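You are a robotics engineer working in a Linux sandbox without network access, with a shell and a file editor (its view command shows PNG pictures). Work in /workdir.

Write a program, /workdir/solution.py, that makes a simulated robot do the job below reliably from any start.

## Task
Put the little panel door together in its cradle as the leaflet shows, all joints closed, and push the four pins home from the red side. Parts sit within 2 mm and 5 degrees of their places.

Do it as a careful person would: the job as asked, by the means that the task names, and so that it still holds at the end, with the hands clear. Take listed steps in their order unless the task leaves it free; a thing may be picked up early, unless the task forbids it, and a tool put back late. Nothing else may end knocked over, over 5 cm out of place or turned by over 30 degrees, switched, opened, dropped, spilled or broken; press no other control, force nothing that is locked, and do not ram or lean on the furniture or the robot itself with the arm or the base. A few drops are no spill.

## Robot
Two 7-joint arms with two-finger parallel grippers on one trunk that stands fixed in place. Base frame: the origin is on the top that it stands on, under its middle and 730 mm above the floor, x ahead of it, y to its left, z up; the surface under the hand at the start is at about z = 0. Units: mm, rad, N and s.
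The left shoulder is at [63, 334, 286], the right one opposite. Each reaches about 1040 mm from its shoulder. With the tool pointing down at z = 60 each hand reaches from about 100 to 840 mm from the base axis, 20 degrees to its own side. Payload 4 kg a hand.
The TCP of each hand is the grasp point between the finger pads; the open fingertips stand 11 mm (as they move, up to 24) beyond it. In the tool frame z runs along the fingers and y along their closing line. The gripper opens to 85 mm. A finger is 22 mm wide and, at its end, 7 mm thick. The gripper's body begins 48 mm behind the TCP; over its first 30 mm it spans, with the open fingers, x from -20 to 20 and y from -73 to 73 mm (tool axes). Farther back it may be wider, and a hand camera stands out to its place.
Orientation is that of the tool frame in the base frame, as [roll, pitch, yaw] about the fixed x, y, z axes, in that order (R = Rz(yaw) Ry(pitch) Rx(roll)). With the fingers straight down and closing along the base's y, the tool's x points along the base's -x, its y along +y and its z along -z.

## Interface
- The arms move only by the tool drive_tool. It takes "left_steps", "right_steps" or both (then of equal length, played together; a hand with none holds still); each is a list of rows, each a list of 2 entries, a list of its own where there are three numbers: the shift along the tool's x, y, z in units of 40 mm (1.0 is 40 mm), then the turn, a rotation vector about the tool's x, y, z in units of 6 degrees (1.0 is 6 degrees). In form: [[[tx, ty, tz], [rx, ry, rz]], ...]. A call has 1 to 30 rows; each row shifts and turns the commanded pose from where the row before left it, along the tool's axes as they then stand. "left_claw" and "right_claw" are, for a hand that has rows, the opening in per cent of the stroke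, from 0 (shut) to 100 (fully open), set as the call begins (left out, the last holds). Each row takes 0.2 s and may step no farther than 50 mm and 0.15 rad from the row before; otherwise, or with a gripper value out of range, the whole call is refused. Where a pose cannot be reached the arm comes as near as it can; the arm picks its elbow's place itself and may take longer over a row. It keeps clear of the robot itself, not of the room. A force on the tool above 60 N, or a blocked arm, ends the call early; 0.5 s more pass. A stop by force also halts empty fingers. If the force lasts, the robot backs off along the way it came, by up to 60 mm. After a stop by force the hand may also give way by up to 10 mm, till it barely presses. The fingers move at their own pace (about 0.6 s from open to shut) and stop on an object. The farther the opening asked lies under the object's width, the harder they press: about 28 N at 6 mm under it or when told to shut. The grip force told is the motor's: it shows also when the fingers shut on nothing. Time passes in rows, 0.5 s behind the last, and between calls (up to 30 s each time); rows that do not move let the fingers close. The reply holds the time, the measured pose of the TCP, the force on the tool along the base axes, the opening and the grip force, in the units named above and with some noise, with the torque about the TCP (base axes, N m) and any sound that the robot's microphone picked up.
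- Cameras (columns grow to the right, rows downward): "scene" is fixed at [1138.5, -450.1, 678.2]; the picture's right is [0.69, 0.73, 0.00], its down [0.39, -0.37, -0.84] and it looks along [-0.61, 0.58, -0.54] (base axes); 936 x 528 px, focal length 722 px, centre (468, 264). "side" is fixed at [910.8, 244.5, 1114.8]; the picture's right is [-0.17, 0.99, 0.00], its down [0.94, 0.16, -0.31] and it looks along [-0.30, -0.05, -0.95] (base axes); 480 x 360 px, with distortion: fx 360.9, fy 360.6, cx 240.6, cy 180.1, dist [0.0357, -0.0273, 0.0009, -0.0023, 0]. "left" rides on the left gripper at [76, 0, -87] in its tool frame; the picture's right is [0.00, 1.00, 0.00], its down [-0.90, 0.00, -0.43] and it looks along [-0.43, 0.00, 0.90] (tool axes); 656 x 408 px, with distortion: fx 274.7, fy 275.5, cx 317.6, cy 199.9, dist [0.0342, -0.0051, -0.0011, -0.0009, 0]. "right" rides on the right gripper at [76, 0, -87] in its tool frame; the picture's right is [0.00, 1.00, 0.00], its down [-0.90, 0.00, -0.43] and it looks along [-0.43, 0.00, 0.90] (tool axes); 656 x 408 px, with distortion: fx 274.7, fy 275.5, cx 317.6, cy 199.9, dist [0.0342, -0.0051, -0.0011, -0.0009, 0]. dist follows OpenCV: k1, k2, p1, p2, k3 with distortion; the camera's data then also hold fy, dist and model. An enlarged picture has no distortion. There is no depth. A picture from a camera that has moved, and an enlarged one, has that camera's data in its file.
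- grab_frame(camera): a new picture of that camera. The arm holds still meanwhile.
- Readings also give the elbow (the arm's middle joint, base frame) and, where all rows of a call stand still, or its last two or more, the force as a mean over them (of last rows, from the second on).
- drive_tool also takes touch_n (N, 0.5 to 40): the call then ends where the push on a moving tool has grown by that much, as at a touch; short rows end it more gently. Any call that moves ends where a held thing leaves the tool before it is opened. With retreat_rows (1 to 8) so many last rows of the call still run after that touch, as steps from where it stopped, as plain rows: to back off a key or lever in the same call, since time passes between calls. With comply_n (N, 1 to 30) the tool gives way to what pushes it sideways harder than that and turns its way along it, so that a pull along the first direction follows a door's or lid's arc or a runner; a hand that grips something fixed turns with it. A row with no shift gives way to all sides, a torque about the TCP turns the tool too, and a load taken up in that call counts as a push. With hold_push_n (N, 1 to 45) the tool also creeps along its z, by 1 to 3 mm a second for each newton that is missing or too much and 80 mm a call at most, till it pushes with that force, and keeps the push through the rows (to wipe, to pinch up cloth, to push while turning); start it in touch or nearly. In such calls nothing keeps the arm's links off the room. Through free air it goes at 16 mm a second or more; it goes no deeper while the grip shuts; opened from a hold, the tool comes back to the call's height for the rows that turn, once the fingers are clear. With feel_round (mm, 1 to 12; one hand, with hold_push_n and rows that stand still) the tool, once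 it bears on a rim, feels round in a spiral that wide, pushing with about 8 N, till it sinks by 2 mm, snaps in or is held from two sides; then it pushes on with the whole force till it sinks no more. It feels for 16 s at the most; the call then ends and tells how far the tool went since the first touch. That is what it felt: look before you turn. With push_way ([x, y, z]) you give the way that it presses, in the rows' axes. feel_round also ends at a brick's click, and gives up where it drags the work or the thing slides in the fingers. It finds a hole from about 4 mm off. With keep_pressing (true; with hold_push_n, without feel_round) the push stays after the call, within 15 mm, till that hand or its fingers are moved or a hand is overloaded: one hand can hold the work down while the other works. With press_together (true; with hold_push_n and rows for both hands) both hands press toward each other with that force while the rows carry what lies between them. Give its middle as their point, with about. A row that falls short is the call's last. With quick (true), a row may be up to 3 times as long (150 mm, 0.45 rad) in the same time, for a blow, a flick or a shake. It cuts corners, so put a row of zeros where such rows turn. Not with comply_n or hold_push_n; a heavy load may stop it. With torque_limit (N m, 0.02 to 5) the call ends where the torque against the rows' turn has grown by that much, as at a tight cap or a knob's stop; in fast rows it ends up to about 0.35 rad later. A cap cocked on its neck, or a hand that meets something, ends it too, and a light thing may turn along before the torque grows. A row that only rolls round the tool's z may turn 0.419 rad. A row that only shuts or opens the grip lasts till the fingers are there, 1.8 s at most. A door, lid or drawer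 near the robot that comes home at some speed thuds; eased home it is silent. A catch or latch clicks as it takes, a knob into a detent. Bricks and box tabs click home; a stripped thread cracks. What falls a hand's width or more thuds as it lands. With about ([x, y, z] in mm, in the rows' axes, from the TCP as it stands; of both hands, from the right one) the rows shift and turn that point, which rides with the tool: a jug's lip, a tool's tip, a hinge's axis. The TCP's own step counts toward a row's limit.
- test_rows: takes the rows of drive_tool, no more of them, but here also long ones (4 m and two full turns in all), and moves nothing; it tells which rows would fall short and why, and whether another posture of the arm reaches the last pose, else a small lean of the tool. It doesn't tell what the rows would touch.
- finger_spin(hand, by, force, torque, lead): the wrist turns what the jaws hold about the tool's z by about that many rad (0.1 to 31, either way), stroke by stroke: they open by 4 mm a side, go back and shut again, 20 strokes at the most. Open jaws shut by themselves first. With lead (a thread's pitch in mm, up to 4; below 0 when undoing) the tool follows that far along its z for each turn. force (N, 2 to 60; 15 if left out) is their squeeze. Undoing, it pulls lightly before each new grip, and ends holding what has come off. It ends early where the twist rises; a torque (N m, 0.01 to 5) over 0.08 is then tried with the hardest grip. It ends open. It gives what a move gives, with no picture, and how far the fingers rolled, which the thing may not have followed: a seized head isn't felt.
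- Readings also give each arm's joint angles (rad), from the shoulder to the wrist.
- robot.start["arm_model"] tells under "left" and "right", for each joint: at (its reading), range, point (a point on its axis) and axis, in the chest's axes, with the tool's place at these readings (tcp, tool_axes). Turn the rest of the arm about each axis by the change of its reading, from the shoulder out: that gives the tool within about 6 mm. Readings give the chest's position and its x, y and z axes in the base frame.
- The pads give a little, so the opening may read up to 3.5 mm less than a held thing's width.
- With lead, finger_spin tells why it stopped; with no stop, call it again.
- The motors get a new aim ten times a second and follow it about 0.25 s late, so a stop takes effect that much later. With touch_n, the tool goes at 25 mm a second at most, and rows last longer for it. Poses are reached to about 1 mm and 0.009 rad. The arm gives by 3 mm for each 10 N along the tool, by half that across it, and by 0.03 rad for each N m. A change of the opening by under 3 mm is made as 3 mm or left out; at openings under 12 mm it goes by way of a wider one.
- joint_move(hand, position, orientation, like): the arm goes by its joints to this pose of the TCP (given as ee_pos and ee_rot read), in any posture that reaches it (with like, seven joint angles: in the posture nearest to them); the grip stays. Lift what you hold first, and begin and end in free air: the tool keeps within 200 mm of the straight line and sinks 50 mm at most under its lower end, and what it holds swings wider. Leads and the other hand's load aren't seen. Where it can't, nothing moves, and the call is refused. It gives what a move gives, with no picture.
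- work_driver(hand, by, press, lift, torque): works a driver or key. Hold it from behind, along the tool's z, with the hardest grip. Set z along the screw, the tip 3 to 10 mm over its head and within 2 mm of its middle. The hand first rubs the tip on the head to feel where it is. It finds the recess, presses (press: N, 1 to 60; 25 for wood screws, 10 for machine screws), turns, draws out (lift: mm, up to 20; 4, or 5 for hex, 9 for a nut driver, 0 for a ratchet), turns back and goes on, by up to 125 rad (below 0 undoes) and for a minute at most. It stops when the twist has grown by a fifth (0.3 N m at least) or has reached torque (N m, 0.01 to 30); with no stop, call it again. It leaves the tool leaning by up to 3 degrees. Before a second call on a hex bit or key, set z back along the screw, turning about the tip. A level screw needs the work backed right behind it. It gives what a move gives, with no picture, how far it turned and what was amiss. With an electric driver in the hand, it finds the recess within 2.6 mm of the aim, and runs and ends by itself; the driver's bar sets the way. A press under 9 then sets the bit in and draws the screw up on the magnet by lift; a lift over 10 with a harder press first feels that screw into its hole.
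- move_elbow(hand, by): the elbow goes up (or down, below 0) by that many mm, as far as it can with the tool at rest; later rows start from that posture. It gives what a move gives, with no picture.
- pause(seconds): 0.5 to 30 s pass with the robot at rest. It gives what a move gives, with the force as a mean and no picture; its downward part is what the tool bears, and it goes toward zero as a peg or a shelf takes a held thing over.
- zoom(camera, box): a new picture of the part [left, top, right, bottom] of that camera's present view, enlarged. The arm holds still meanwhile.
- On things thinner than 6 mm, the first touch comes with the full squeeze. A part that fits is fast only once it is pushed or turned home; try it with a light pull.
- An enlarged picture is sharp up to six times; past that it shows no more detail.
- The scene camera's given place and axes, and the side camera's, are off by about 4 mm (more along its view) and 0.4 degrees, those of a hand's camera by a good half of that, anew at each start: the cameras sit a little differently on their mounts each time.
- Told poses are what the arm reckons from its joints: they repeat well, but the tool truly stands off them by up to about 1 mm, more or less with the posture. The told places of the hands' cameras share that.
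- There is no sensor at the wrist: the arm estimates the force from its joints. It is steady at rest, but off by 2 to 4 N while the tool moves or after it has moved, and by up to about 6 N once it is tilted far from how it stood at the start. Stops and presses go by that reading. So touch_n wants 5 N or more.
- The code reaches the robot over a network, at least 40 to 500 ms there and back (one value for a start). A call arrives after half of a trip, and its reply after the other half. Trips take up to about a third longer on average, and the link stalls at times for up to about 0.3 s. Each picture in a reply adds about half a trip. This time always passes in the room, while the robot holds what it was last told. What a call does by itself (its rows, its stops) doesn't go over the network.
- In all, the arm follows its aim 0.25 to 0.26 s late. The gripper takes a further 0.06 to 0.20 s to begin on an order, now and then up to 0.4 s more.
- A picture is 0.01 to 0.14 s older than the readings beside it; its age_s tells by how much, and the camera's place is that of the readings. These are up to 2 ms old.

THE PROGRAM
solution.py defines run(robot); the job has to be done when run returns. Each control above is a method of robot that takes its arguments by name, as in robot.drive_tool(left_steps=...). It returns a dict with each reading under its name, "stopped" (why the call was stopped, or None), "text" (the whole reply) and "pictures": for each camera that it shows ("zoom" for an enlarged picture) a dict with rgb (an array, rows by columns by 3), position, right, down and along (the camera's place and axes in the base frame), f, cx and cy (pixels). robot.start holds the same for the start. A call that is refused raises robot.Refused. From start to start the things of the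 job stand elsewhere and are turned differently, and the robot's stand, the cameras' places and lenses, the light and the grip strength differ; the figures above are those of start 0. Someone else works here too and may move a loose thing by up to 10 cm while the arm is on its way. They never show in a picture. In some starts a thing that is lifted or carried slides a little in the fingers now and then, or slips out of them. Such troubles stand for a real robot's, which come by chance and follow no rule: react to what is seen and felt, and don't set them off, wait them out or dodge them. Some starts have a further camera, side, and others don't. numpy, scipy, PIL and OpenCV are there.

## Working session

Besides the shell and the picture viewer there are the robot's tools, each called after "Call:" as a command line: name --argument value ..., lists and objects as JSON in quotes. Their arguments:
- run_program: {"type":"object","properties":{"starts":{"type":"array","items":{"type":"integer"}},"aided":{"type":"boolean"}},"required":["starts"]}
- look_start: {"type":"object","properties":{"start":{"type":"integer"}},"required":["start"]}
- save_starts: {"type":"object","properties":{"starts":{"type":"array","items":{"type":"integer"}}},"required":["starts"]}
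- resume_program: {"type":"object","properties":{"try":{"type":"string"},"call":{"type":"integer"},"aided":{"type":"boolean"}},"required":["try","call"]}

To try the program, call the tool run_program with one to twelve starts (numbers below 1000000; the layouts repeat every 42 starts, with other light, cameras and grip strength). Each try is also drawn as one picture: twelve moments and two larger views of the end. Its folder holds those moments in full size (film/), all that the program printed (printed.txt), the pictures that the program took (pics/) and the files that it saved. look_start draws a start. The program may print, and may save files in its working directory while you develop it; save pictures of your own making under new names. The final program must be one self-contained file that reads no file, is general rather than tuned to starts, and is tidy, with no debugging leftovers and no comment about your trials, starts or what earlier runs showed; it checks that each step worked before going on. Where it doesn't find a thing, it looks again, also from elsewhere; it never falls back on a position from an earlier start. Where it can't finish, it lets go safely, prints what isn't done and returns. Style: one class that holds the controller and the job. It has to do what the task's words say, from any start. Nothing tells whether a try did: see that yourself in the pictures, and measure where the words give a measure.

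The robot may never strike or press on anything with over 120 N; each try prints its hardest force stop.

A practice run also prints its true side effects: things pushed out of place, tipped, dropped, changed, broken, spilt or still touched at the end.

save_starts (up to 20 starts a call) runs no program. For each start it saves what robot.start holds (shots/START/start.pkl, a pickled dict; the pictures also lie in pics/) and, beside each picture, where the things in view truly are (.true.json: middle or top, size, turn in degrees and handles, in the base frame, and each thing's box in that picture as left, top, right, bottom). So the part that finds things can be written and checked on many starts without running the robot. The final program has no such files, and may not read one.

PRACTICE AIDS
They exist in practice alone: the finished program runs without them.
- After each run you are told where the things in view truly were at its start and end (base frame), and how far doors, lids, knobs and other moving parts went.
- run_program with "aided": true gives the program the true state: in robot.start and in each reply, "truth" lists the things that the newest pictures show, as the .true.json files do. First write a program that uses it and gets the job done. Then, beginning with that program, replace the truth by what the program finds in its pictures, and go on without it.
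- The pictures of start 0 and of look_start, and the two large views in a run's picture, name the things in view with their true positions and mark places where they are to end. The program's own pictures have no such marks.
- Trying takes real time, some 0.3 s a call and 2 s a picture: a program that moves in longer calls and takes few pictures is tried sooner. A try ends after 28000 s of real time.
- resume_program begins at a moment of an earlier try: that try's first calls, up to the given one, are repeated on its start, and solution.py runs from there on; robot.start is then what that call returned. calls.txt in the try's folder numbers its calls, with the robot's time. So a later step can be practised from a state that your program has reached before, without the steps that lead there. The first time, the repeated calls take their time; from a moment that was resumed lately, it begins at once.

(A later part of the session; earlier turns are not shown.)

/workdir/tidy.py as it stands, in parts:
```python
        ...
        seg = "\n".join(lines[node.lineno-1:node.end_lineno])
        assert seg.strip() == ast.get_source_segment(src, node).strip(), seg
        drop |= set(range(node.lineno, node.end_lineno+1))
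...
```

```bash
cd /workdir; sed -i 's/assert seg.strip() == ast.get_source_segment(src, node).strip(), seg/assert "dbg" in seg or seg.strip() == ast.get_source_segment(src, node).strip(), seg/' tidy.py; python3 tidy.py /tmp/final.py; grep -n "dbg\|terms\|errstate\|if not self.things\|truth\|_TRUTH" /tmp/final.py; sed -n 460,860p /tmp/final.py
```

```text
2576 lines
1810:    @np.errstate(invalid="ignore")
1816:                      width=take.table.width[k], terms=(take.total[k] - take.cost[k], take.cost[k], put.cost[k]))
2564:            if not self.things:

def boxes_of(things):
    return np.concatenate([placed(t.T, t.shape.boxes) for t in things] + [NO_BOXES])


# ---------------------------------------------------------------- pictures

DOUBTFUL = 0.45    # with a smaller share of its outline on edges in the pictures, a thing is not there
TABLE_TONES = 0, 0.46, 0.01


def camera_pose(picture):
    axes = np.array([picture["right"], picture["down"], picture["along"]]).T
    return pose(Rotation.from_matrix(axes).as_matrix(), picture["position"])


def tones_of(rgb):
    """Brightness, warmth and yellowness, on a log scale so that shade changes only the first."""
    return np.log(rgb + np.float32(10)) @ np.float32([[0.35, 1, -1], [0.5, 0, 2], [0.15, -1, -1]])


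def cast_of(picture):
    """The colour cast of a picture that shows mostly the wooden table."""
    return (np.median(tones_of(picture["rgb"][::4, ::4]), (0, 1)) - TABLE_TONES) * (0, 1, 1)


def view_of(picture, mount_fix, cast, fingers):
    told = camera_pose(picture)
    return Record(rgb=picture["rgb"], told=told, T=told @ mount_fix, cast=np.float32(cast), fingers=grown(fingers, 2),
                  f=picture["f"], centre=np.array([picture["cx"], picture["cy"]]) - 0.5, cache={})


def cached(work):
    """Keeps what is worked out from a view's pixels with that view."""
    def once(view, *args):
        if (work, args) not in view.cache:
            view.cache[work, args] = work(view, *args)
        return view.cache[work, args]
    return once


def project(view, points):
    p = apply(inverse(view.T), points)
    depth = np.maximum(p[..., 2], 1.0)
    return view.f * p[..., :2] / depth[..., None] + view.centre, depth


def rays(view, uv):
    return unit(np.concatenate([(uv - view.centre) / view.f, np.ones_like(uv[..., :1])], -1)) @ view.T[:3, :3].T


def in_frame(view, uv, margin=4):
    height, width = view.rgb.shape[:2]
    u, v = uv[..., 0], uv[..., 1]
    return (u > margin) & (v > margin) & (u < width - 1 - margin) & (v < height - 1 - margin)


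def pixels(view, uv):
    """Row and column of the pixels nearest to uv."""
    height, width = view.rgb.shape[:2]
    return np.clip(uv[..., 1] + 0.5, 0, height - 1).astype(int), np.clip(uv[..., 0] + 0.5, 0, width - 1).astype(int)


def blurred_tones(view, blur):
    return tones_of(cv2.GaussianBlur(view.rgb.astype(np.float32), (0, 0), blur)) - view.cast


tones = cached(blurred_tones)


def box_planes(boxes):
    normals = np.swapaxes(boxes[:, :3, :3], 1, 2)
    normals = np.concatenate([normals, -normals], 1)
    offsets = -np.einsum("bkc,bc->bk", normals, boxes[:, :3, 3]) - np.tile(boxes[:, 3, :3], 2)
    return np.concatenate([normals, offsets[..., None]], -1)


def blocked(points, eye, planes):
    """Which points have one of the convex pieces between them and the eye."""
    start = planes[..., :3] @ points.T + planes[..., 3:] + 0.05
    rate = (planes[..., :3] @ eye + planes[..., 3] + 0.05)[..., None] - start
    t = -start / np.where(np.abs(rate) < 1e-9, 1e-9, rate)
    enter, leave = np.where(rate < -1e-9, t, 0).max(1), np.where(rate < -1e-9, 1, t).min(1)
    return (np.minimum(leave, 1) > np.maximum(enter, 0) + 5e-4).any(0)


def in_sight(view, part, local, screens, wanted):
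    """The numbers of those wanted points of the part that the view shows."""
    eye, world = view.T[:3, 3], apply(part.T, local)
    keep = np.nonzero(wanted & in_frame(view, project(view, world)[0]))[0]
    keep = keep[~blocked(local[keep], apply(inverse(part.T), eye), part.shape.planes)]
    return keep[~blocked(world[keep], eye, box_planes(np.concatenate([view.fingers, grown(screens, -0.8)])))]


def outline(view, part, screens):
    """The points on the part's edges that the view shows, and how its moves shift them across the edges."""
    form, C = part.shape, view.T
    facing = np.einsum("nkc,nc->nk", form.normals, apply(inverse(part.T), C[:3, 3]) - form.points) > 0
    wanted = facing.any(1)
    if form.smooth:
        wanted &= (facing[:, 0] != facing[:, 1]) | (np.prod(form.normals, axis=1).sum(1) < 0.85)
    keep = in_sight(view, part, form.points, screens, wanted)
    points, along = apply(part.T, form.points[keep]), form.along[keep] @ part.T[:3, :3].T
    uv, depth = project(view, points)
    run = (project(view, points + 0.1 * along)[0] - uv) * 10 * form.span[keep, None]
    across, length = unit(run)[:, ::-1] * (-1, 1), np.linalg.norm(run, axis=1)
    shift = np.c_[across * view.f, -(across * (uv - view.centre)).sum(1)] / depth[:, None] @ C[:3, :3].T
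    return Record(view=view, index=keep, points=points, uv=uv, run=run, across=across, scale=view.f / depth,
                  weight=np.minimum(length / 8, 1.5), shift=shift)


def contrast(line, reach):
    """How strong an edge the picture has at each offset across the outline, up to reach mm off."""
    width = max(reach * np.median(line.scale), 2.5)
    step = max(0.5, width / 20)
    offsets = step * np.arange(-np.ceil(width / step) - 3, np.ceil(width / step) + 4)
    image = tones(line.view, 0.6 * 2 ** max(0, round(np.log2(step * 1.3))))
    grid = (line.uv[:, None, None] + line.across[:, None, None] * offsets[:, None, None]
            + line.run[:, None, None] * np.linspace(-0.4, 0.4, 5)[:, None]).astype(np.float32)
    profile = cv2.remap(image, grid.reshape(len(grid), -1, 2), None, cv2.INTER_LINEAR, borderMode=cv2.BORDER_REPLICATE)
    profile = profile.reshape(len(grid), -1, 5, 3).mean(2)
    return offsets[2:-2], np.linalg.norm((profile[:, 4:] - profile[:, :-4]) * (1, 0.7, 0.7), axis=-1), width


def peaks_of(strength):
    peak = np.zeros(strength.shape)
    peak[:, 1:-1] = (strength[:, 1:-1] > strength[:, :-2]) & (strength[:, 1:-1] >= strength[:, 2:])
    return peak * strength ** 2 / (strength ** 2 + 0.09 ** 2)


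def nearest_edges(line, reach):
    """For each point of the outline the offset of the picture's edge in pixels, and how sure that edge is."""
    offsets, strength, width = contrast(line, reach)
    peaks = peaks_of(strength)
    best = np.clip((peaks * np.exp(-2 * (offsets / width) ** 2)).argmax(1), 1, len(offsets) - 2)
    each = np.arange(len(best))
    before, at, after = (strength[each, best + k] for k in (-1, 0, 1))
    fine = np.clip(0.5 * (before - after) / np.minimum(before - 2 * at + after, -1e-6), -0.5, 0.5)
    return offsets[best] + fine * (offsets[1] - offsets[0]), peaks[each, best], width


def outlines(views, parts, screens):
    """The outlines of parts that move as one, about the middle of the first."""
    lines = [outline(view, part, np.concatenate([screens, boxes_of([p for p in parts if p is not part])]))
             for view, part in product(views, parts)]
    for line in lines:
        line.J = np.c_[line.shift, np.cross(line.points - parts[0].T[:3, 3], line.shift)]
    return [line for line in lines if len(line.uv) > 2]


def nudge(parts, step):
    middle = pose(p=parts[0].T[:3, 3])
    change = nudged(middle, step) @ inverse(middle)
    for part in parts:
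        part.T = change @ part.T


def nudged(T, step):
    return pose(turn(step[3:]) @ T[:3, :3], T[:3, 3] + step[:3])


def step_to(A, B):
    return np.r_[B[:3, 3] - A[:3, 3], turn_of(B[:3, :3] @ A[:3, :3].T)]


def freedom(shift, angle, axes=np.eye(3)):
    """How far a pose may be off, in mm and degrees along the axes: the root of its covariance."""
    return np.kron(np.eye(2), axes) * np.r_[np.ones(3) * shift, np.ones(3) * angle * DEG]


def snap(parts, views, screens, free):
    """Searches the poses that free allows for the one whose outline lies best on the pictures' edges."""
    lines = outlines(views, parts, screens)
    if not lines:
        return
    tables = []
    for line in lines:
        spread = np.linalg.norm(line.J @ free, axis=1) / line.scale
        offsets, strength, _ = contrast(line, 2.5 * np.percentile(spread, 80) + 1)
        tables.append((line, offsets, peaks_of(strength).astype(np.float32)))
    rng, kept = np.random.default_rng(0), np.zeros((1, 6))
    for spread, count in ((1.0, 1500), (0.45, 500), (0.2, 400), (0.1, 300)):
        tried = np.r_[kept, kept[rng.integers(len(kept), size=count)] + spread * rng.normal(size=(count, 6))]
        score = -0.3 * (tried ** 2).sum(1)
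        for line, offsets, peaks in tables:
            blur = 0.8 + 3 * spread
            table = np.minimum(cv2.GaussianBlur(peaks, (25, 1), blur) * blur * 2.5, 1)
            table -= table.mean(1, keepdims=True)
            table[:, [0, -1]] = 0
            at = (tried @ (line.J @ free).T - offsets[0]) / (offsets[1] - offsets[0]) + 0.5
            score += table[np.arange(len(table)), np.clip(at, 0, len(offsets) - 1).astype(int)] @ line.weight
        kept = tried[np.argsort(-score)[:max(4, int(24 * spread))]]
    nudge(parts, free @ kept[0])


def fit(parts, views, screens, free, reaches=(2.5, 1.6, 1.0, 0.7), search=True):
    """Moves the parts as one, as far as free lets them, till their edges lie on those in the pictures.

    Returns the covariance of the pose.
    """
    start, prior = parts[0].T, np.linalg.inv(free @ free.T)
    if search:
        snap(parts, views, screens, free)
    for reach in reaches:
        H, g = prior.copy(), prior @ step_to(parts[0].T, start)
        for line in outlines(views, parts, screens):
            offset, sure, width = nearest_edges(line, reach)
            weight = line.weight * sure / (1 + (3 * offset / width) ** 2) / (1 + (0.25 * line.scale) ** 2)
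            H += line.J.T @ (line.J * weight[:, None])
            g += line.J.T @ (weight * offset)
        nudge(parts, np.linalg.solve(H, g))
    return np.linalg.inv(H)


def calibrate(part, views, screens):
    """Fits a standing thing together with the camera's error on its mount, and returns that error."""
    H = np.diag(np.r_[freedom((5, 5, 0.3), (0.1, 0.1, 3)).diagonal(), freedom(2.5, 0.2).diagonal()] ** -2)
    g = np.zeros(12)
    for view in views:
        seen = thing(part.kind, part.T)
        view.T, R = view.told, view.told[:3, :3]
        fit([seen], [view], screens, freedom((4, 4, 3), (0.3, 0.3, 0.8)))
        spread = fit([seen], [view], screens, freedom(10, 3), search=False) + freedom(0.2, 0.03) ** 2
        lever = np.cross(R.T, (seen.T - view.T)[:3, 3]).T
        J = np.c_[np.eye(6), -np.block([[R, lever], [0 * R, R]])]
        H += J.T @ np.linalg.solve(spread, J)
        g += J.T @ np.linalg.solve(spread, step_to(part.T, seen.T))
    step = np.linalg.solve(H, g)
    part.T = nudged(part.T, step[:6])
    return nudged(pose(), step[6:])


def edge_support(parts, views, screens, within=0.8, grace=0.1):
    """The share of the parts' outline that lies on edges in the pictures, and how much outline shows.

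    Long edges would also fit a part that has moved along them, so the share is at most grace above that of the others.
    """
    found, total = np.zeros((2, 2))
    for line in outlines(views, parts, screens):
        offset, sure, _ = nearest_edges(line, within)
        lengthwise = parts[0].T[:3, np.ptp(parts[0].shape.corners, axis=0).argmax()]
        weights = np.array([line.weight, line.weight * np.minimum((2.5 * line.shift @ lengthwise / line.scale) ** 2, 1)])
        found += weights @ (sure * np.exp(-0.5 * (offset / np.maximum(within * line.scale, 0.9)) ** 2))
        total += weights.sum(1)
    share = found[0] / max(total[0], 1e-6)
    return min(share, (found[1] + 3 * share) / (total[1] + 3) + grace), total[0]


def refit(parts, views, screens, freedoms, enough=0.68):
    """Fits the parts with ever more freedom till the pictures bear them out; returns how far they do."""
    best, seen = 0.0, parts
    for free in freedoms:
        tried = [thing(part.kind, part.T) for part in parts]
        fit(tried, views, screens, free)
        share = edge_support(tried, views, screens)[0]
        if share > best + 0.04:
            best, seen = share, tried
        if best > enough:
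            break
    for part, other in zip(parts, seen if best > DOUBTFUL else parts):
        part.T = other.T
    return best


def try_poses(part, poses, views, screens, freedoms):
    """Fits the part afresh from each of the poses, and takes the best fit if it is clearly better than the part's own."""
    tried = [thing(part.kind, T) for T in poses]
    for seen, free in product(tried, freedoms):
        fit([seen], views, screens, free)
        seen.share = edge_support([seen], views, screens)[0]
    best = max(tried, key=lambda seen: seen.share)
    if best.share > max(part.share + 0.08, 0.6):
        part.T, part.share = best.T, best.share


# ---------------------------------------------------------------- finding things

@cached
def colour_maps(view):
    """For each colour, how well each pixel agrees with it, from -1 to 1."""
    _, warm, yellow = np.moveaxis(blurred_tones(view, 1.0), -1, 0)
    agree, table = np.zeros((7,) + warm.shape, np.float32), np.percentile(warm, 60)
    agree[OAK] = np.minimum((yellow - 0.13) / 0.06, (warm - 0.3) / 0.1)
    agree[OAK] = np.where(view.rgb[..., 1] > 215, np.maximum(agree[OAK], (yellow - 0.02) / 0.06), agree[OAK])
    agree[BEECH] = np.maximum(np.minimum((yellow - 0.02) / 0.08, (warm - 0.2) / 0.15), (view.rgb[..., 1] - 235.0) / 15)
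    agree[GREY] = (table - 0.2 - warm) / 0.1
    agree[PAPER] = 0.45    # it takes the colour of whatever light falls on it
    agree[RED] = np.minimum((-0.2 - yellow) / 0.08, (-0.25 * warm - yellow) / 0.08)
    agree[WALNUT] = np.minimum((0.05 - yellow) / 0.06, (warm - 0.2) / 0.15)
    return np.float16(np.tanh(agree))


@cached
def edge_maps(view, blur):
    """For each of twelve directions, how much nearer each pixel is to such an edge than those round it."""
    image = blurred_tones(view, 0.8) * np.float32([1, 0.7, 0.7])
    gx, gy = cv2.Sobel(image, -1, 1, 0) / 4, cv2.Sobel(image, -1, 0, 1) / 4
    xx, xy, yy = (gx * gx).sum(-1), (gx * gy).sum(-1), (gy * gy).sum(-1)
    angle, strength = 0.5 * np.arctan2(2 * xy, xx - yy), np.sqrt(np.hypot(2 * xy, xx - yy))
    ridge = cv2.Canny(*(np.int16(1000 * strength * f(angle)) for f in (np.cos, np.sin)), 30, 50, L2gradient=True) > 0
    sure = ridge * strength ** 2 / (strength ** 2 + 0.09 ** 2)
    maps = []
    for k in range(12):
        edges = np.float32(sure * np.exp(-(wrap(2 * angle - k * np.pi / 6) / 0.5) ** 2))
        near = np.minimum(cv2.GaussianBlur(edges, (0, 0), blur) * 2.5 * blur, 1)
        maps.append(np.float16(near - cv2.blur(near, (31, 31))))
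    return np.array(maps)


def on_edges(view, uv, run, blur=1.5):
    direction = np.rint(np.arctan2(run[..., 1], run[..., 0]) * 12 / np.pi + 6).astype(int) % 12
    return edge_maps(view, blur)[(direction, *pixels(view, uv))] * in_frame(view, uv)


@cached
def segments(view):
    """The straight edges of a view, as the pixels at their ends, the longest first."""
    image, detector = blurred_tones(view, 0.5), cv2.createLineSegmentDetector(quant=1.5)
    found = [detector.detect(np.uint8(np.clip(128 + (image - np.median(image, (0, 1))) @ mix, 0, 255)))[0]
             for mix in ((80, 0, 0), (0, 110, 110))]
    ends = np.concatenate([np.zeros((0, 1, 4))] + [f for f in found if f is not None]).reshape(-1, 2, 2)
    length = np.linalg.norm(ends[:, 1] - ends[:, 0], axis=1)
    return ends[np.argsort(-length)[:(length > 16).sum()]]


def segments_beside(view, colour, most):
    """The longest straight edges that have this colour on one side."""
    ends = segments(view)
    run = ends[:, 1] - ends[:, 0]
    along = ends[:, :1] + np.linspace(0.1, 0.9, 7)[:, None] * run[:, None]
    side = 3 * unit(run)[:, None, ::-1] * (-1, 1)
    agree = [colour_maps(view)[colour][pixels(view, along + s * side)].mean(1) for s in (-1, 1)]
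    return ends[np.maximum(*agree) > -0.05][:most]


def rough_scores(form, poses, views, count=70, blur=1.5):
    """How well the pictures bear out a thing of this shape at each pose, whatever may hide it."""
    rng = np.random.default_rng(0)
    odds = form.span * form.convex
    k = rng.choice(len(odds), min(count, np.count_nonzero(odds)), replace=False, p=odds / odds.sum())
    s = slice(0, count // 2)
    score, poses = np.zeros(len(poses)), poses.astype(np.float32)
    for view, first in product(views, range(0, len(poses), 4000)):
        M = inverse(view.T) @ poses[first:first + 4000]
        eye = inverse(M)[:, :3, 3]

        def pixel(points):
            p = apply(M, points)
            return view.f * p[..., :2] / np.maximum(p[..., 2:], 1) + view.centre

        def facing(normals, points):
            return eye @ normals.T > (normals * points).sum(1)

        uv, spots = pixel(form.points[k]), pixel(form.spots[s])
        shown = facing(form.normals[k, 0], form.points[k]) | facing(form.normals[k, 1], form.points[k])
        edges = shown * on_edges(view, uv, pixel(form.points[k] + form.along[k]) - uv, blur)
        agree = colour_maps(view)[(form.spot_colours[s], *pixels(view, spots))] * in_frame(view, spots)
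        score[first:first + 4000] += edges.mean(1) + 0.4 * (agree * facing(form.spot_normals[s], form.spots[s])).mean(1)
    return score / len(views)


def colour_support(part, views, screens):
    """How well the part's faces have their colours in the pictures, from -1 to 1."""
    form, agree = part.shape, [np.zeros(1)]
    for view in views:
        toward = unit(apply(inverse(part.T), view.T[:3, 3]) - form.spots)
        keep = in_sight(view, part, form.spots, screens, (toward * form.spot_normals).sum(1) > 0.25)
        uv = project(view, apply(part.T, form.spots[keep]))[0]
        agree.append(colour_maps(view)[(form.spot_colours[keep], *pixels(view, uv))])
    return np.concatenate(agree).mean()


def distinct(form, poses, scores, most, gap):
    """The best poses that lie at least gap mm from each better one."""
    poses = poses[np.argsort(-scores)[:3000]]
    tips = form.boxes[:, :3, 3].mean(0) + np.diag(np.abs(form.corners).max(0))
    marks = np.stack([apply(poses @ same, tips) for same in form.same], 1)
    left, chosen = np.arange(len(poses)), []
    while len(left) and len(chosen) < most:
        chosen.append(left[0])
        left = left[np.linalg.norm(marks[left] - marks[left[0], 0], axis=-1).max(-1).min(-1) > gap]
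    return poses[chosen]


STANDING = freedom((3, 3, 0.4), (0.1, 0.1, 1.2))
NUDGED = [freedom((shift, shift, rise), (0.1, 0.1, shift / 5)) for shift, rise in ((1.5, 0.7), (2.5, 2.5), (7, 1.5))]
LANDMARK_EDGES = {"cradle": (RED, [((0, -45, 40), X, 130), ((0, -65, 40), X, 130)]),
                  "leaflet": (PAPER, [((0, -96, 1), X, 210), ((0, 55, 263), X, 210)])}
LANDMARK_EDGES["rail board"] = LANDMARK_EDGES["stile board"] = (
    GREY, [((s * 125, 0, 9), Y, 155) for s in (-1, 1)] + [((0, s * 155, 9), X, 125) for s in (-1, 1)])


def find_standing(kind, views, known):
    """A thing that stands on the table: its best pose with one of its level edges on an edge in a picture."""
    colour, edges = LANDMARK_EDGES[kind]
    poses = [np.zeros((0, 4, 4))]
    for view, (middle, way, half) in product(views, edges):
        look = rays(view, segments_beside(view, colour, 60))
        ends = view.T[:3, 3] + look * (middle[2] - view.T[2, 3]) / np.minimum(look[..., 2:], -1e-3)
        for a, b in ends:
            slack = half - np.linalg.norm(b - a) / 2
```

```bash
sed -n 860,1290p /tmp/final.py
```

```text
            slack = half - np.linalg.norm(b - a) / 2
            if -10 < slack < 0.7 * half and np.linalg.norm(a) < 1300:
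                yaw = np.arctan2(*(b - a)[1::-1]) - np.arctan2(way[1], way[0]) + np.array([[0], [np.pi]])
                R, shift = axis_turn(Z, yaw), np.arange(-slack - 10, slack + 11, 8)[:, None]
                poses.append(pose(R, (a + b) / 2 + shift * unit(b - a) - R @ middle).reshape(-1, 4, 4))
    poses, form, screens = np.concatenate(poses), SHAPES[kind], boxes_of(known)
    best = Record(score=-np.inf)
    poses = distinct(form, poses, rough_scores(form, poses, views, 90, 2.5), 10, 25)
    for T in [*poses, *poses[:3] @ pose(turn(np.pi * Z))]:
        found = thing(kind, T)
        fit([found], views, screens, freedom((8, 8, 0.4), (0.1, 0.1, 2)), (4, 3, 2))
        share, amount = edge_support([found], views, screens, 2.5)
        found.share, found.amount, found.colour = share, amount, colour_support(found, views, screens)
        found.score = (share - 0.4 + 0.3 * found.colour) * np.sqrt(amount)
        if found.score > best.score and clearance(boxes_of([found]), screens) > -6:
            best = found
    return best


def lines_in_space(views, colour, centre, radius, screens, most):
    """Straight edges of things of this colour round centre, matched between views, as the points at their ends."""
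    looks = [rays(view, segments_beside(view, colour, 140)) for view in views]
    lines = [np.zeros((0, 2, 3))]
    for (one, a), (other, b) in combinations(zip(views, looks), 2):
        eye, base = one.T[:3, 3], other.T[:3, 3] - one.T[:3, 3]
        normals, own = unit(np.cross(b[:, 0], b[:, 1])), unit(np.cross(a[:, 0], a[:, 1]))
        i, j = np.nonzero(np.abs(own @ normals.T) < np.cos(7 * DEG))
        rate = np.einsum("nkc,nc->nk", a[i], normals[j])
        ends = eye + a[i] * ((normals[j] @ base)[:, None] / np.where(np.abs(rate) < 1e-6, 1e-6, rate))[..., None]
        run = b[j, 1] - b[j, 0]
        at = np.einsum("nkc,nc->nk", unit(ends - eye - base) - b[j, :1], run) / (run ** 2).sum(1)[:, None]
        overlap = np.minimum(at.max(1), 1) - np.maximum(at.min(1), 0)
        length = np.linalg.norm(ends[:, 1] - ends[:, 0], axis=1)
        lines.append(ends[(overlap > 0.6 * np.minimum(np.ptp(at, axis=1), 1)) & (length > 28) & (length < 285)
                          & (ends[..., 2].min(1) > -4) & (ends[..., 2].max(1) < 260)
                          & (np.linalg.norm(ends.mean(1) - centre, axis=1) < radius)])
    lines = np.concatenate(lines)
    points = lines[:, :1] + np.linspace(0.05, 0.95, 9)[:, None] * (lines[:, 1:] - lines[:, :1])
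    taken = inside(box_planes(grown(screens, 2.0)), points.reshape(-1, 3)).reshape(-1, 9).mean(1)
    lines, points = lines[taken < 0.6], points[taken < 0.6]
    length, score = np.linalg.norm(lines[:, 1] - lines[:, 0], axis=1), np.zeros(len(lines))
    for view in views:
        uv = project(view, points)[0]
        score += np.maximum(on_edges(view, uv, uv[:, -1:] - uv[:, :1], 1.0).mean(1), 0) ** 2
    left, chosen = np.argsort(-score * np.minimum(length, 110) ** 0.3), []
    while len(left) and len(chosen) < most:
        a, b = lines[left[0]]
        chosen.append(left[0])
        left = left[np.linalg.norm(np.cross(lines[left] - a, unit(b - a)), axis=-1).max(1) > 3.5]
    return lines[chosen]


# The axis along which a part's long edges run, half their length, and how far they lie from its middle.
LONG_EDGES = {"stile": [(X, 135, 18, 9)], "end rail": [(Z, RAIL_BODY, 18, 9)],
              "panel": [(Z, 62.5, 47.5, 2.6), (X, 46, 66, 1.5)]}
INTERLOCK = 11.0    # how far one part may seem to reach into another, as a tenon does that lies in a groove


def poses_on_lines(form, edge, lines, views):
    """Poses of a part that put this edge of it on one of the lines."""
    axis, half, wide, thick = edge
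    slack = half - np.linalg.norm(lines[:, 1] - lines[:, 0], axis=1) / 2
    lines, slack = lines[slack > -8], np.maximum(slack[slack > -8], 0) + 3
    way = unit(lines[:, 1] - lines[:, 0])
    rolls = pose(axis_turn(Z, np.linspace(0, 2 * np.pi, int(wide * 4 / 3), endpoint=False)))
    corners = np.concatenate([rolls @ pose(frame(axis, Y).T, (wide, side, 0)) for side in (-thick, thick)])
    poses = pose(frame(way, Z + 1e-3 * X), lines.mean(1))[:, None] @ corners
    score = rough_scores(form, poses.reshape(-1, 4, 4), views, 40).reshape(poses.shape[:2])
    poses = np.take_along_axis(poses, np.argsort(-score)[:, :4, None, None], 1)
    poses = np.concatenate([np.zeros((0, 4, 4, 4))] + [shifted(T, np.arange(-s, s, 4)[:, None, None] * w)
                                                      for T, s, w in zip(poses, slack, way)]).reshape(-1, 4, 4)
    return poses[apply(poses, form.corners)[..., 2].min(1) > -7]


def variants(part):
    """What the part might also be, as far as its outer size tells."""
    if part.kind == "panel":
        return [thing("panel", part.T)]
    if part.kind == "stile":
        return [thing("stile", part.T @ pose(turn(angle * X))) for angle in (0, np.pi)]
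    return [thing("centre rail", part.T)] + [thing("end rail", part.T @ pose(turn(angle * Z))) for angle in (0, np.pi)]


def judge(part, views, screens, within=1.2):
    """Scores a part that has been fitted: the edges that it explains, less those that it lacks."""
    part.share, part.amount = edge_support([part], views, screens, within)
    part.colour = colour_support(part, views, screens)
    part.score = (part.share - 0.42 + 0.25 * min(part.colour - 0.4, 0.1)) * part.amount
    return part.score


def loose(part, shift, reach):
    """The freedom to shift by that much and to turn till the part's far points have moved by reach."""
    size = np.abs(part.shape.corners).max(0)
    return freedom(shift, np.minimum(reach / DEG / np.hypot(size[[1, 2, 0]], size[[2, 0, 1]]), 8), part.T[:3, :3])


def best_variant(part, views, screens):
    """Makes the part the variant that fits best."""
    options = variants(part)
    for option in options:
        fit([option], views, screens, loose(option, 1.5, 1.5), (1.5, 1.0))
        judge(option, views, screens)
    vars(part).update(vars(max(options, key=lambda option: option.score)))


def tones_on(part, view, screens, rows, normal):
    """The tones along those rows of points on a face of the part that the view shows, and how well it shows them."""
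    points = rows.reshape(-1, 3)
    shown = np.zeros(len(points), bool)
    shown[in_sight(view, part, points + 0.3 * normal, screens, ~shown)] = True
    shown = shown.reshape(len(rows), -1).all(1)
    facing = unit(apply(inverse(part.T), view.T[:3, 3]) - points.mean(0)) @ normal
    if facing < 0.2 or shown.mean() < 0.25:
        return np.zeros(rows.shape), 0.0
    uv, depth = project(view, apply(part.T, rows[shown]))
    sharp = np.clip(6 * facing * view.f / depth.mean() - 2, 0, 5) / 5
    return tones(view, 0.6)[pixels(view, uv)], sharp * min(2 * shown.mean(), 1)


def groove_sign(part, views, screens, face, along):
    """The evidence for a groove in the face with this middle: across it, the tone does not change evenly."""
    across, sign = np.linspace(-6.5, 6.5, 14), 0.0
    for view in views:
        tone, sure = tones_on(part, view, screens, face + along[:, None] + across[:, None] * Y, unit(face))
        profile = np.median(tone - tone.mean(1, keepdims=True), axis=0) * (1, 0.7, 0.7)
        uneven = profile - profile.mean(0) - np.outer(across, across @ profile) / (across @ across)
        sign += sure * np.clip((np.sqrt(uneven.var(0).sum()) - 0.047) / 0.015, -1, 1)
    return sign


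def hole_sign(part, views, screens):
    """The evidence for holes in a rail's tenons: their middles differ in tone from both sides."""
    sign = 0.0
    for view, side, end in product(views, (1, -1), (1, -1)):
        hole = np.array((0, 2.8 * side, 71 * end))
        beside = circle(hole, 0.5, Y, 8)
        rows = np.stack([circle(hole, 1.6, Y, 8), beside + 7 * X, beside - 7 * X], 1)
        tone, sure = tones_on(part, view, screens, rows, side * Y)
        step = np.linalg.norm(np.median(tone[:, 1:] - tone[:, :1], axis=0), axis=-1).min()
        sign += 0.5 * sure * np.clip((step - 0.2) / 0.1, -1, 1)
    return sign


def identify(part, views, screens):
    """The variant of a stile or rail that its grooves and holes point to, and by how much it leads."""
    if part.kind == "stile":
        along = np.r_[-100:-18:6, 20:101:6][:, None] * X
        signs = [groove_sign(part, views, screens, s * 18 * Z, along) for s in (1, -1)]
        pattern = [(1, -1), (-1, 1)]
    else:
        signs = [groove_sign(part, views, screens, s * 18 * X, np.r_[-52:53:4][:, None] * Z) for s in (1, -1)]
        signs.append(hole_sign(part, views, screens))
        pattern = [(1, 1, -1), (1, -1, 1), (-1, 1, 1)]
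    odds = np.array(pattern) @ np.tanh(np.array(signs) / 2)
    return variants(part)[odds.argmax()], np.diff(np.sort(odds))[-1]


def revise(part, variant):
    """Makes the part that variant of itself; tells whether this changes it."""
    changed = variant.kind != part.kind or apart(variant.T, part.T)[1] > 1
    if changed:
        vars(part).update(vars(variant))
    return changed


def hidden_support(part, views, known):
    """How much of the known things' outline shows in the pictures, though the part would hide it if it were there."""
    near = [t for t in known if clearance(boxes_of([part]), boxes_of([t]), 150) < 120]
    others = [t for t in known if not among(t, near)]
    free, screened = (np.prod(edge_support(near, views, boxes_of(screens), 1.2, 1)) for screens in (others, others + [part]))
    return free - screened


def find_wooden(kind, count, views, known, centre, radius):
    """Up to count rails, stiles or panels, lying any way, that are not among the known things."""
    found, form = [], SHAPES[kind]
    for _ in range(count + 1):
        screens = np.concatenate([ROOM[:1], boxes_of(known + found)])
        lines = lines_in_space(views, form.spot_colours[0], centre, radius, screens[1:], 70)
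        poses = np.concatenate([poses_on_lines(form, edge, lines, views) for edge in LONG_EDGES[kind]])
        poses = poses[clearance(placed(poses, form.boxes[:1]), screens, 1) > -INTERLOCK]
        tried = [thing(kind, T) for T in distinct(form, poses, rough_scores(form, poses, views), 16, 12)]
        for part in tried:
            fit([part], views, screens, loose(part, 3, 3), (2, 1.3))
            judge(part, views, screens)
        before = len(found)
        for part in sorted(tried, key=lambda part: -part.score):
            screens = np.concatenate([ROOM[:1], boxes_of(known + found)])
            if len(found) == count or part.share < 0.35 or clearance(boxes_of([part])[:1], screens) < -INTERLOCK:
                continue
            for shift in (5, 2):
                fit([part], views, screens, loose(part, shift, shift), (2, 1.3))
                best_variant(part, views, screens)
            needed = 0.68 if len(found) > before else 0.62 if clearance(boxes_of([part]), screens) < -3.5 else 0.55
            if (part.share > needed and part.share + 0.4 * part.colour > 0.72 and part.amount > 50
                    and clearance(boxes_of([part])[:1], screens) > -INTERLOCK
                    and hidden_support(part, views, known + found) < 0.35 * part.share * part.amount):
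                found.append(part)
        if len(found) in (before, count):
            break
    return found


@cached
def red_spots(view):
    """The middles and areas, in pixels, of the view's red patches."""
    _, warm, yellow = np.moveaxis(blurred_tones(view, 1.0), -1, 0)
    red = (warm - yellow) / 2
    mask = np.uint8((yellow < np.median(yellow) - 0.25) & (red > 0.4) & (yellow < -0.4 * red))
    _, _, stats, middles = cv2.connectedComponentsWithStats(cv2.morphologyEx(mask, cv2.MORPH_OPEN, np.ones((3, 3))))
    return middles[1:], stats[1:, cv2.CC_STAT_AREA]


def red_heads(views, known, centre):
    """Two sets of points round centre where a pin's head may be: at red patches of its size, and on the cradle's red label."""
    def reddest(points, most, radius):
        points = points[~inside(box_planes(grown(boxes_of(known), 2)), points)]
        votes = sum((colour_maps(view)[RED][pixels(view, uv)] + 0.5) * in_frame(view, uv)
                    for view in views for uv in project(view, points)[:1])
        order = np.argsort(-votes)
        return points[order[(votes[order] > 0.5) & (np.linalg.norm(points[order] - centre, axis=1) < radius)][:most]]

    heads = [np.zeros((0, 3))]
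    for view, height in product(views, (7.5, 16.5, 38, 47)):
        middles, areas = red_spots(view)
        look = rays(view, middles)
        far = (height - view.T[2, 3]) / np.minimum(look[:, 2], -1e-3)
        size = areas * (far / view.f) ** 2 * np.abs(look @ view.T[:3, 2]) ** 3
        heads.append((view.T[:3, 3] + look * far[:, None])[(size > 70) & (size < 1100) & (far < 800)])
    cradle = next(t for t in known if t.kind == "cradle")
    label = apply(cradle.T, list(product(range(-145, 146, 5), range(-68, -29, 5), [47.5])))
    return reddest(np.concatenate(heads), 60, 450), reddest(label, 300, 270)


def best_pin(poses, views, screens):
    """The pin that fits best, starting from these poses."""
    tried = [thing("pin", T) for T in poses]
    for part, shift in product(tried, (3, 1.5)):
        fit([part], views, screens, loose(part, shift, shift), (2, 1.3))
        judge(part, views, screens)
    return max(tried, key=lambda part: part.score)


def reversed_pin(pin, views, screens):
    """The best fit of the pin with its shaft at the other end of its head."""
    head, across = apply(pin.T, PIN_HEAD), unit(np.cross(Z + 0.01 * X, pin.T[:3, 2]))
    return best_pin(pose(turn(np.outer(np.pi + np.r_[0, 0.4, -0.4], across)), head) @ shifted(pin.T, -head), views, screens)


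def turned_round(part, views, screens):
    """Corrects a pin that the views clearly show to lie the other way round; tells whether they do."""
    if part.kind != "pin":
        return False
    same, other = thing("pin", part.T), reversed_pin(part, views, screens)
    return other.score > judge(same, views, screens) + 6 and other.share > max(same.share, 0.7) and revise(part, other)


def is_new_pin(pin, known):
    """Whether the pictures bear the fitted pin out, and it is none of the known ones."""
    core = np.linspace(4, 20, 5)[:, None] * Z
    return (pin.share > 0.58 and pin.colour > 0.25 and pin.amount > 30
            and all(np.linalg.norm(apply(pin.T, core) - apply(other.T, core)[:, None], axis=-1).min() > 12
                    for other in known if other.kind == "pin"))


def find_racked_pins(board, views, known):
    """The pins that stand in the holes of the board's rack and are not among the known things."""
    pins = [best_pin([T], views, boxes_of(known)) for T in board.T @ pose(p=PIN_HOLES - PIN_NECK * Z)]
    return [pin for pin in pins if is_new_pin(pin, known)]


def find_pins(count, views, known, heads):
    """Up to count new pins, lying, leaning or standing, with their heads near these points."""
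    form, found = SHAPES["pin"], []
    yaw = np.arange(24) * 15 * DEG
    turns = np.concatenate([frame(turn(yaw[:, None] * Z) @ (np.cos(tip) * X + np.sin(tip) * Z), Z)
                            for tip in (0, 0.3, 0.7, 1.15, -0.4, -0.85)] + [[np.eye(3), turn(np.pi * X)]])
    poses = (pose(turns, heads[:, None]) @ pose(p=-PIN_HEAD)).reshape(-1, 4, 4)
    scores = rough_scores(form, poses, views, 60)
    for _ in range(count + 4):
        screens = np.concatenate([ROOM[:1], boxes_of(known + found)])
        free = clearance(placed(poses, form.boxes), screens, 1) > -7
        poses, scores = poses[free], scores[free]
        if len(found) == count or not len(poses):
            break
        near = np.linalg.norm(apply(poses, [PIN_HEAD])[:, 0] - apply(poses[scores.argmax()], PIN_HEAD), axis=1) < 14
        starts = []
        for T in poses[near][np.argsort(-scores[near])]:
            if len(starts) < 5 and all(T[:3, 2] @ other[:3, 2] < 0.9 for other in starts):
                starts.append(T)
        best, poses, scores = best_pin(starts, views, screens), poses[~near], scores[~near]
        best = max(best, reversed_pin(best, views, screens), key=lambda part: part.score)
        gap = clearance(boxes_of([best]), screens)
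        plain = best.share > 0.76 or best.share > 0.64 and best.colour > 0.55
        no_lettering = best.T[2, 3] < BASE_TOP or plain and gap > -3
        if is_new_pin(best, known + found) and gap > -6 and no_lettering:
            found.append(best)
    return found


def find_panels(board, views, known):
    """The panels in the board's stands that are not among the known things."""
    found, screens = [], boxes_of(known)
    for at in PANEL_STANDS:
        panel = thing("panel", board.T @ pose(p=at) @ PANEL_IN_STAND)
        if clearance(boxes_of([panel]), boxes_of([t for t in known if t.kind == "panel"])) > 0:
            fit([panel], views, screens, freedom(1, (2, 1, 1), panel.T[:3, :3]))
            judge(panel, views, screens)
            if panel.share > 0.48 and panel.colour > -0.2 and panel.amount > 30:
                found.append(panel)
    return found


# ---------------------------------------------------------------- grasps and places

def grasps_on(closing, width, along, face, tips, enough, toll=0.0):
    """Grasps that close along an axis on a pair of faces, as rows of (pose, width, cost).

    face and tips give the faces' extent and the fingertips' places, along and across; enough is the
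    area of pad on the face that makes a full grip.
    """
    axes = np.array([along, np.cross(closing, along)])
    pad = np.array(list(product(np.arange(0.5, 38), np.arange(-10.5, 11))))
    low, high = np.array([span(face[0]), span(face[1])]).T
    for angle, tip in product(np.arange(24) * 15 * DEG, product(*tips)):
        c, s = np.cos(angle), np.sin(angle)
        touch = tip - pad @ np.array([(c, s), (-s, c)])
        touch = touch[((touch > low) & (touch < high)).all(1)]
        if len(touch) > 0.4 * enough:
            way = (c, s) @ axes
            cost = toll + 4 * max(1 - len(touch) / enough, 0) + abs(touch[:, 0].mean() - (low + high)[0] / 2) / 40
            for sign in (1, -1):
                yield pose(frame(way, sign * closing), tip @ axes - fingertip(width) * way), width, cost


def grasp_table(kind, *sets):
    """The grasps that leave the open hand clear of the part, without those that its symmetry repeats."""
    form, rows, seen = SHAPES[kind], [], set()
    for G, width, cost in (row for rows_of_set in sets for row in rows_of_set):
        key = min(tuple(np.round(S @ G + 1e-3, 1).ravel() + 0.0) for S in form.same[::len(form.same) // 12 * 6 or 1])
        if key not in seen:
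            seen.add(key)
            rows.append((G, width, cost))
    G, width, cost = map(np.array, zip(*rows))
    free = clearance(placed(G, HAND_BODY), form.boxes) > 3
    for each in np.unique(width):
        free[width == each] &= clearance(placed(G[width == each], finger_boxes(each + 7)), form.boxes) > 1.5
    return Record(G=G[free], width=width[free], cost=cost[free])


def rail_grasps(kind):
    places = (-45, -30, -15, 0, 15, 30, 45)
    return grasp_table(kind, grasps_on(X, 36, Z, (RAIL_BODY, 9), (places, (-6, -3, 0, 3, 6)), 270),
                       grasps_on(Y, 18, Z, (RAIL_BODY, 18), (places, (-12, -5, 5, 12)), 400),
                       *(grasps_on(X, 19.7, Z, ((s * 61, s * 80)[::s], 2.8), ((s * 64, s * 73), (-5, 0, 5)), 100, toll=7)
                         for s in (-1, 1)))


GRASPS = {
    "stile": grasp_table("stile", grasps_on(Y, 18, X, (135, 18), ((-60, -25, 0, 25, 60), (-8, -5, -2, 2, 5, 8)), 400),
                         grasps_on(Y, 18, X, (135, 18), ((-115, -90, 90, 115), (-2, 2)), 400, toll=5),
                         grasps_on(Y, 18, X, (135, 18), ((-25, 0, 25), (-11, 11)), 250, toll=5),
                         grasps_on(Z, 36, X, (135, 9), ((-60, 0, 60), (-6, -2, 2, 6)), 300)),
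    "end rail": rail_grasps("end rail"), "centre rail": rail_grasps("centre rail"),
    "panel": grasp_table("panel", grasps_on(Y, 13.8, X, (24.6, 43.6), ((-10, 0, 10), (-28, -18, 0, 18, 28)), 480)),
    "pin": grasp_table("pin", grasps_on(Y, 15, Z, ((PIN_NECK, PIN_END), 3),
                                        ((2, 6, 10, 14, 18), (-10, -5, -3, -1, 1, 3, 5, 10)), 120),
                       grasps_on(Z, 52, X, (2, 2), ((-5, 0, 5), (-5, 0, 5)), 16, toll=6))}


def presses():
    """The tool's poses, in a pin's frame, that set the shut fingers' tip, edge or side on the pin's head."""
    G, cost = [], []
    for angle, sign in product((0, 30, 45, 60, 75, 90), (1, -1)):
        way = turn(angle * DEG * Y) @ -Z
        tip = PIN_END * Z - 11 * (angle > 0) * np.cross(way, Y) + 6 * (angle == 90) * way
        G.append(pose(frame(way, sign * Y), tip - fingertip(0) * way))
        cost.append(float(angle == 90))
    return Record(G=np.array(G), width=np.zeros(len(G)), cost=np.array(cost))


PRESSES = presses()
SCOOP_OPENING, PANEL_LENGTH = 50.0, 133.0
PANEL_ENDS = np.array([same @ pose(p=(0, -1.3, -PANEL_LENGTH / 2)) for same in SHAPES["panel"].same])


def scooping(path, slope, roll, bite):
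    """The tool's poses that set a fingertip bite mm under a flat panel's end, tip the panel up and go down over it.

    path holds the end's poses as it is first pushed along, with z across the panel and y up. In the last pose
    the panel's foot lies in the plane on which the fingers close.
    """
    share, foot = np.linspace(0, 1, 22)[:, None], pose(p=PANEL_LENGTH * Z)
    tipped = path[-1] @ foot @ pose(turn((58 * DEG + np.arcsin(path[-1, 2, 2])) * share * X)) @ inverse(foot)
    pad = np.r_[path[:1] @ pose(turn(slope * X), -7 * Z), path @ pose(turn(slope * X), 3 * Z),
                tipped @ pose(turn((slope + (13 * DEG - slope) * share) * X), (3 + 10 * share ** 2) * Z)]
    pad = np.r_[pad, pad[-1] @ pose(p=np.linspace(0, 37 - bite, 5)[1:, None] * Z)]
    return pad @ pose(turn(roll * Z), (0, SCOOP_OPENING / 2, bite - fingertip(SCOOP_OPENING)))


# The side that is up where a part is laid down, and the angle from which it is left to fall on that side.
RESTS_ON = {"stile": [(Z, 0), (-Z, 0), (Y, 0)], "end rail": [(Y, 0), (X, 0), (-X, 0), (Y, 48), (Y, -48)],
            "centre rail": [(Y, 0), (X, 0), (Y, 48)], "panel": [], "pin": [(Y, 0)]}


def stop_on(T, out, place=None, aloft=False, after=None, snag=0.0):
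    """An end of a part's move, at T, with the vector along which the part leaves it or comes to it.

    It is a place in the door, a meeting aloft, or else a spot where the part lies, or falls over to after.
    snag tells how far the part has to push others aside to leave.
    """
    return Record(T=T, out=out, place=place, aloft=aloft, after=T if after is None else after, snag=snag)


def slot(name, kind, p, R=None, out=Z, depth=24.0, yields=False):
    """A part's place in the cradle's frame, entered from depth mm away toward out.

    Where something yields to a miss, the force does not tell of one.
    """
    return Record(name=name, kind=kind, T=pose(R, p), out=out, depth=depth, yields=yields, part=None)


def job_steps():
    """The leaflet's steps, each with the places that it fills."""
    sides = ((-1, "first"), (1, "second"))
    return [[slot("bottom stile", "stile", (0, 0, 58))],
            [slot("centre rail", "centre rail", (0, 0, 135))]
            + [slot(f"{name} end rail", "end rail", (s * MORTISE_PITCH, 0, 135), turn(np.pi * (s > 0) * Z))
               for s, name in sides],
            [slot(f"{name} panel", "panel", (s * MORTISE_PITCH / 2, 0, 134.8), depth=126) for s, name in sides],
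```

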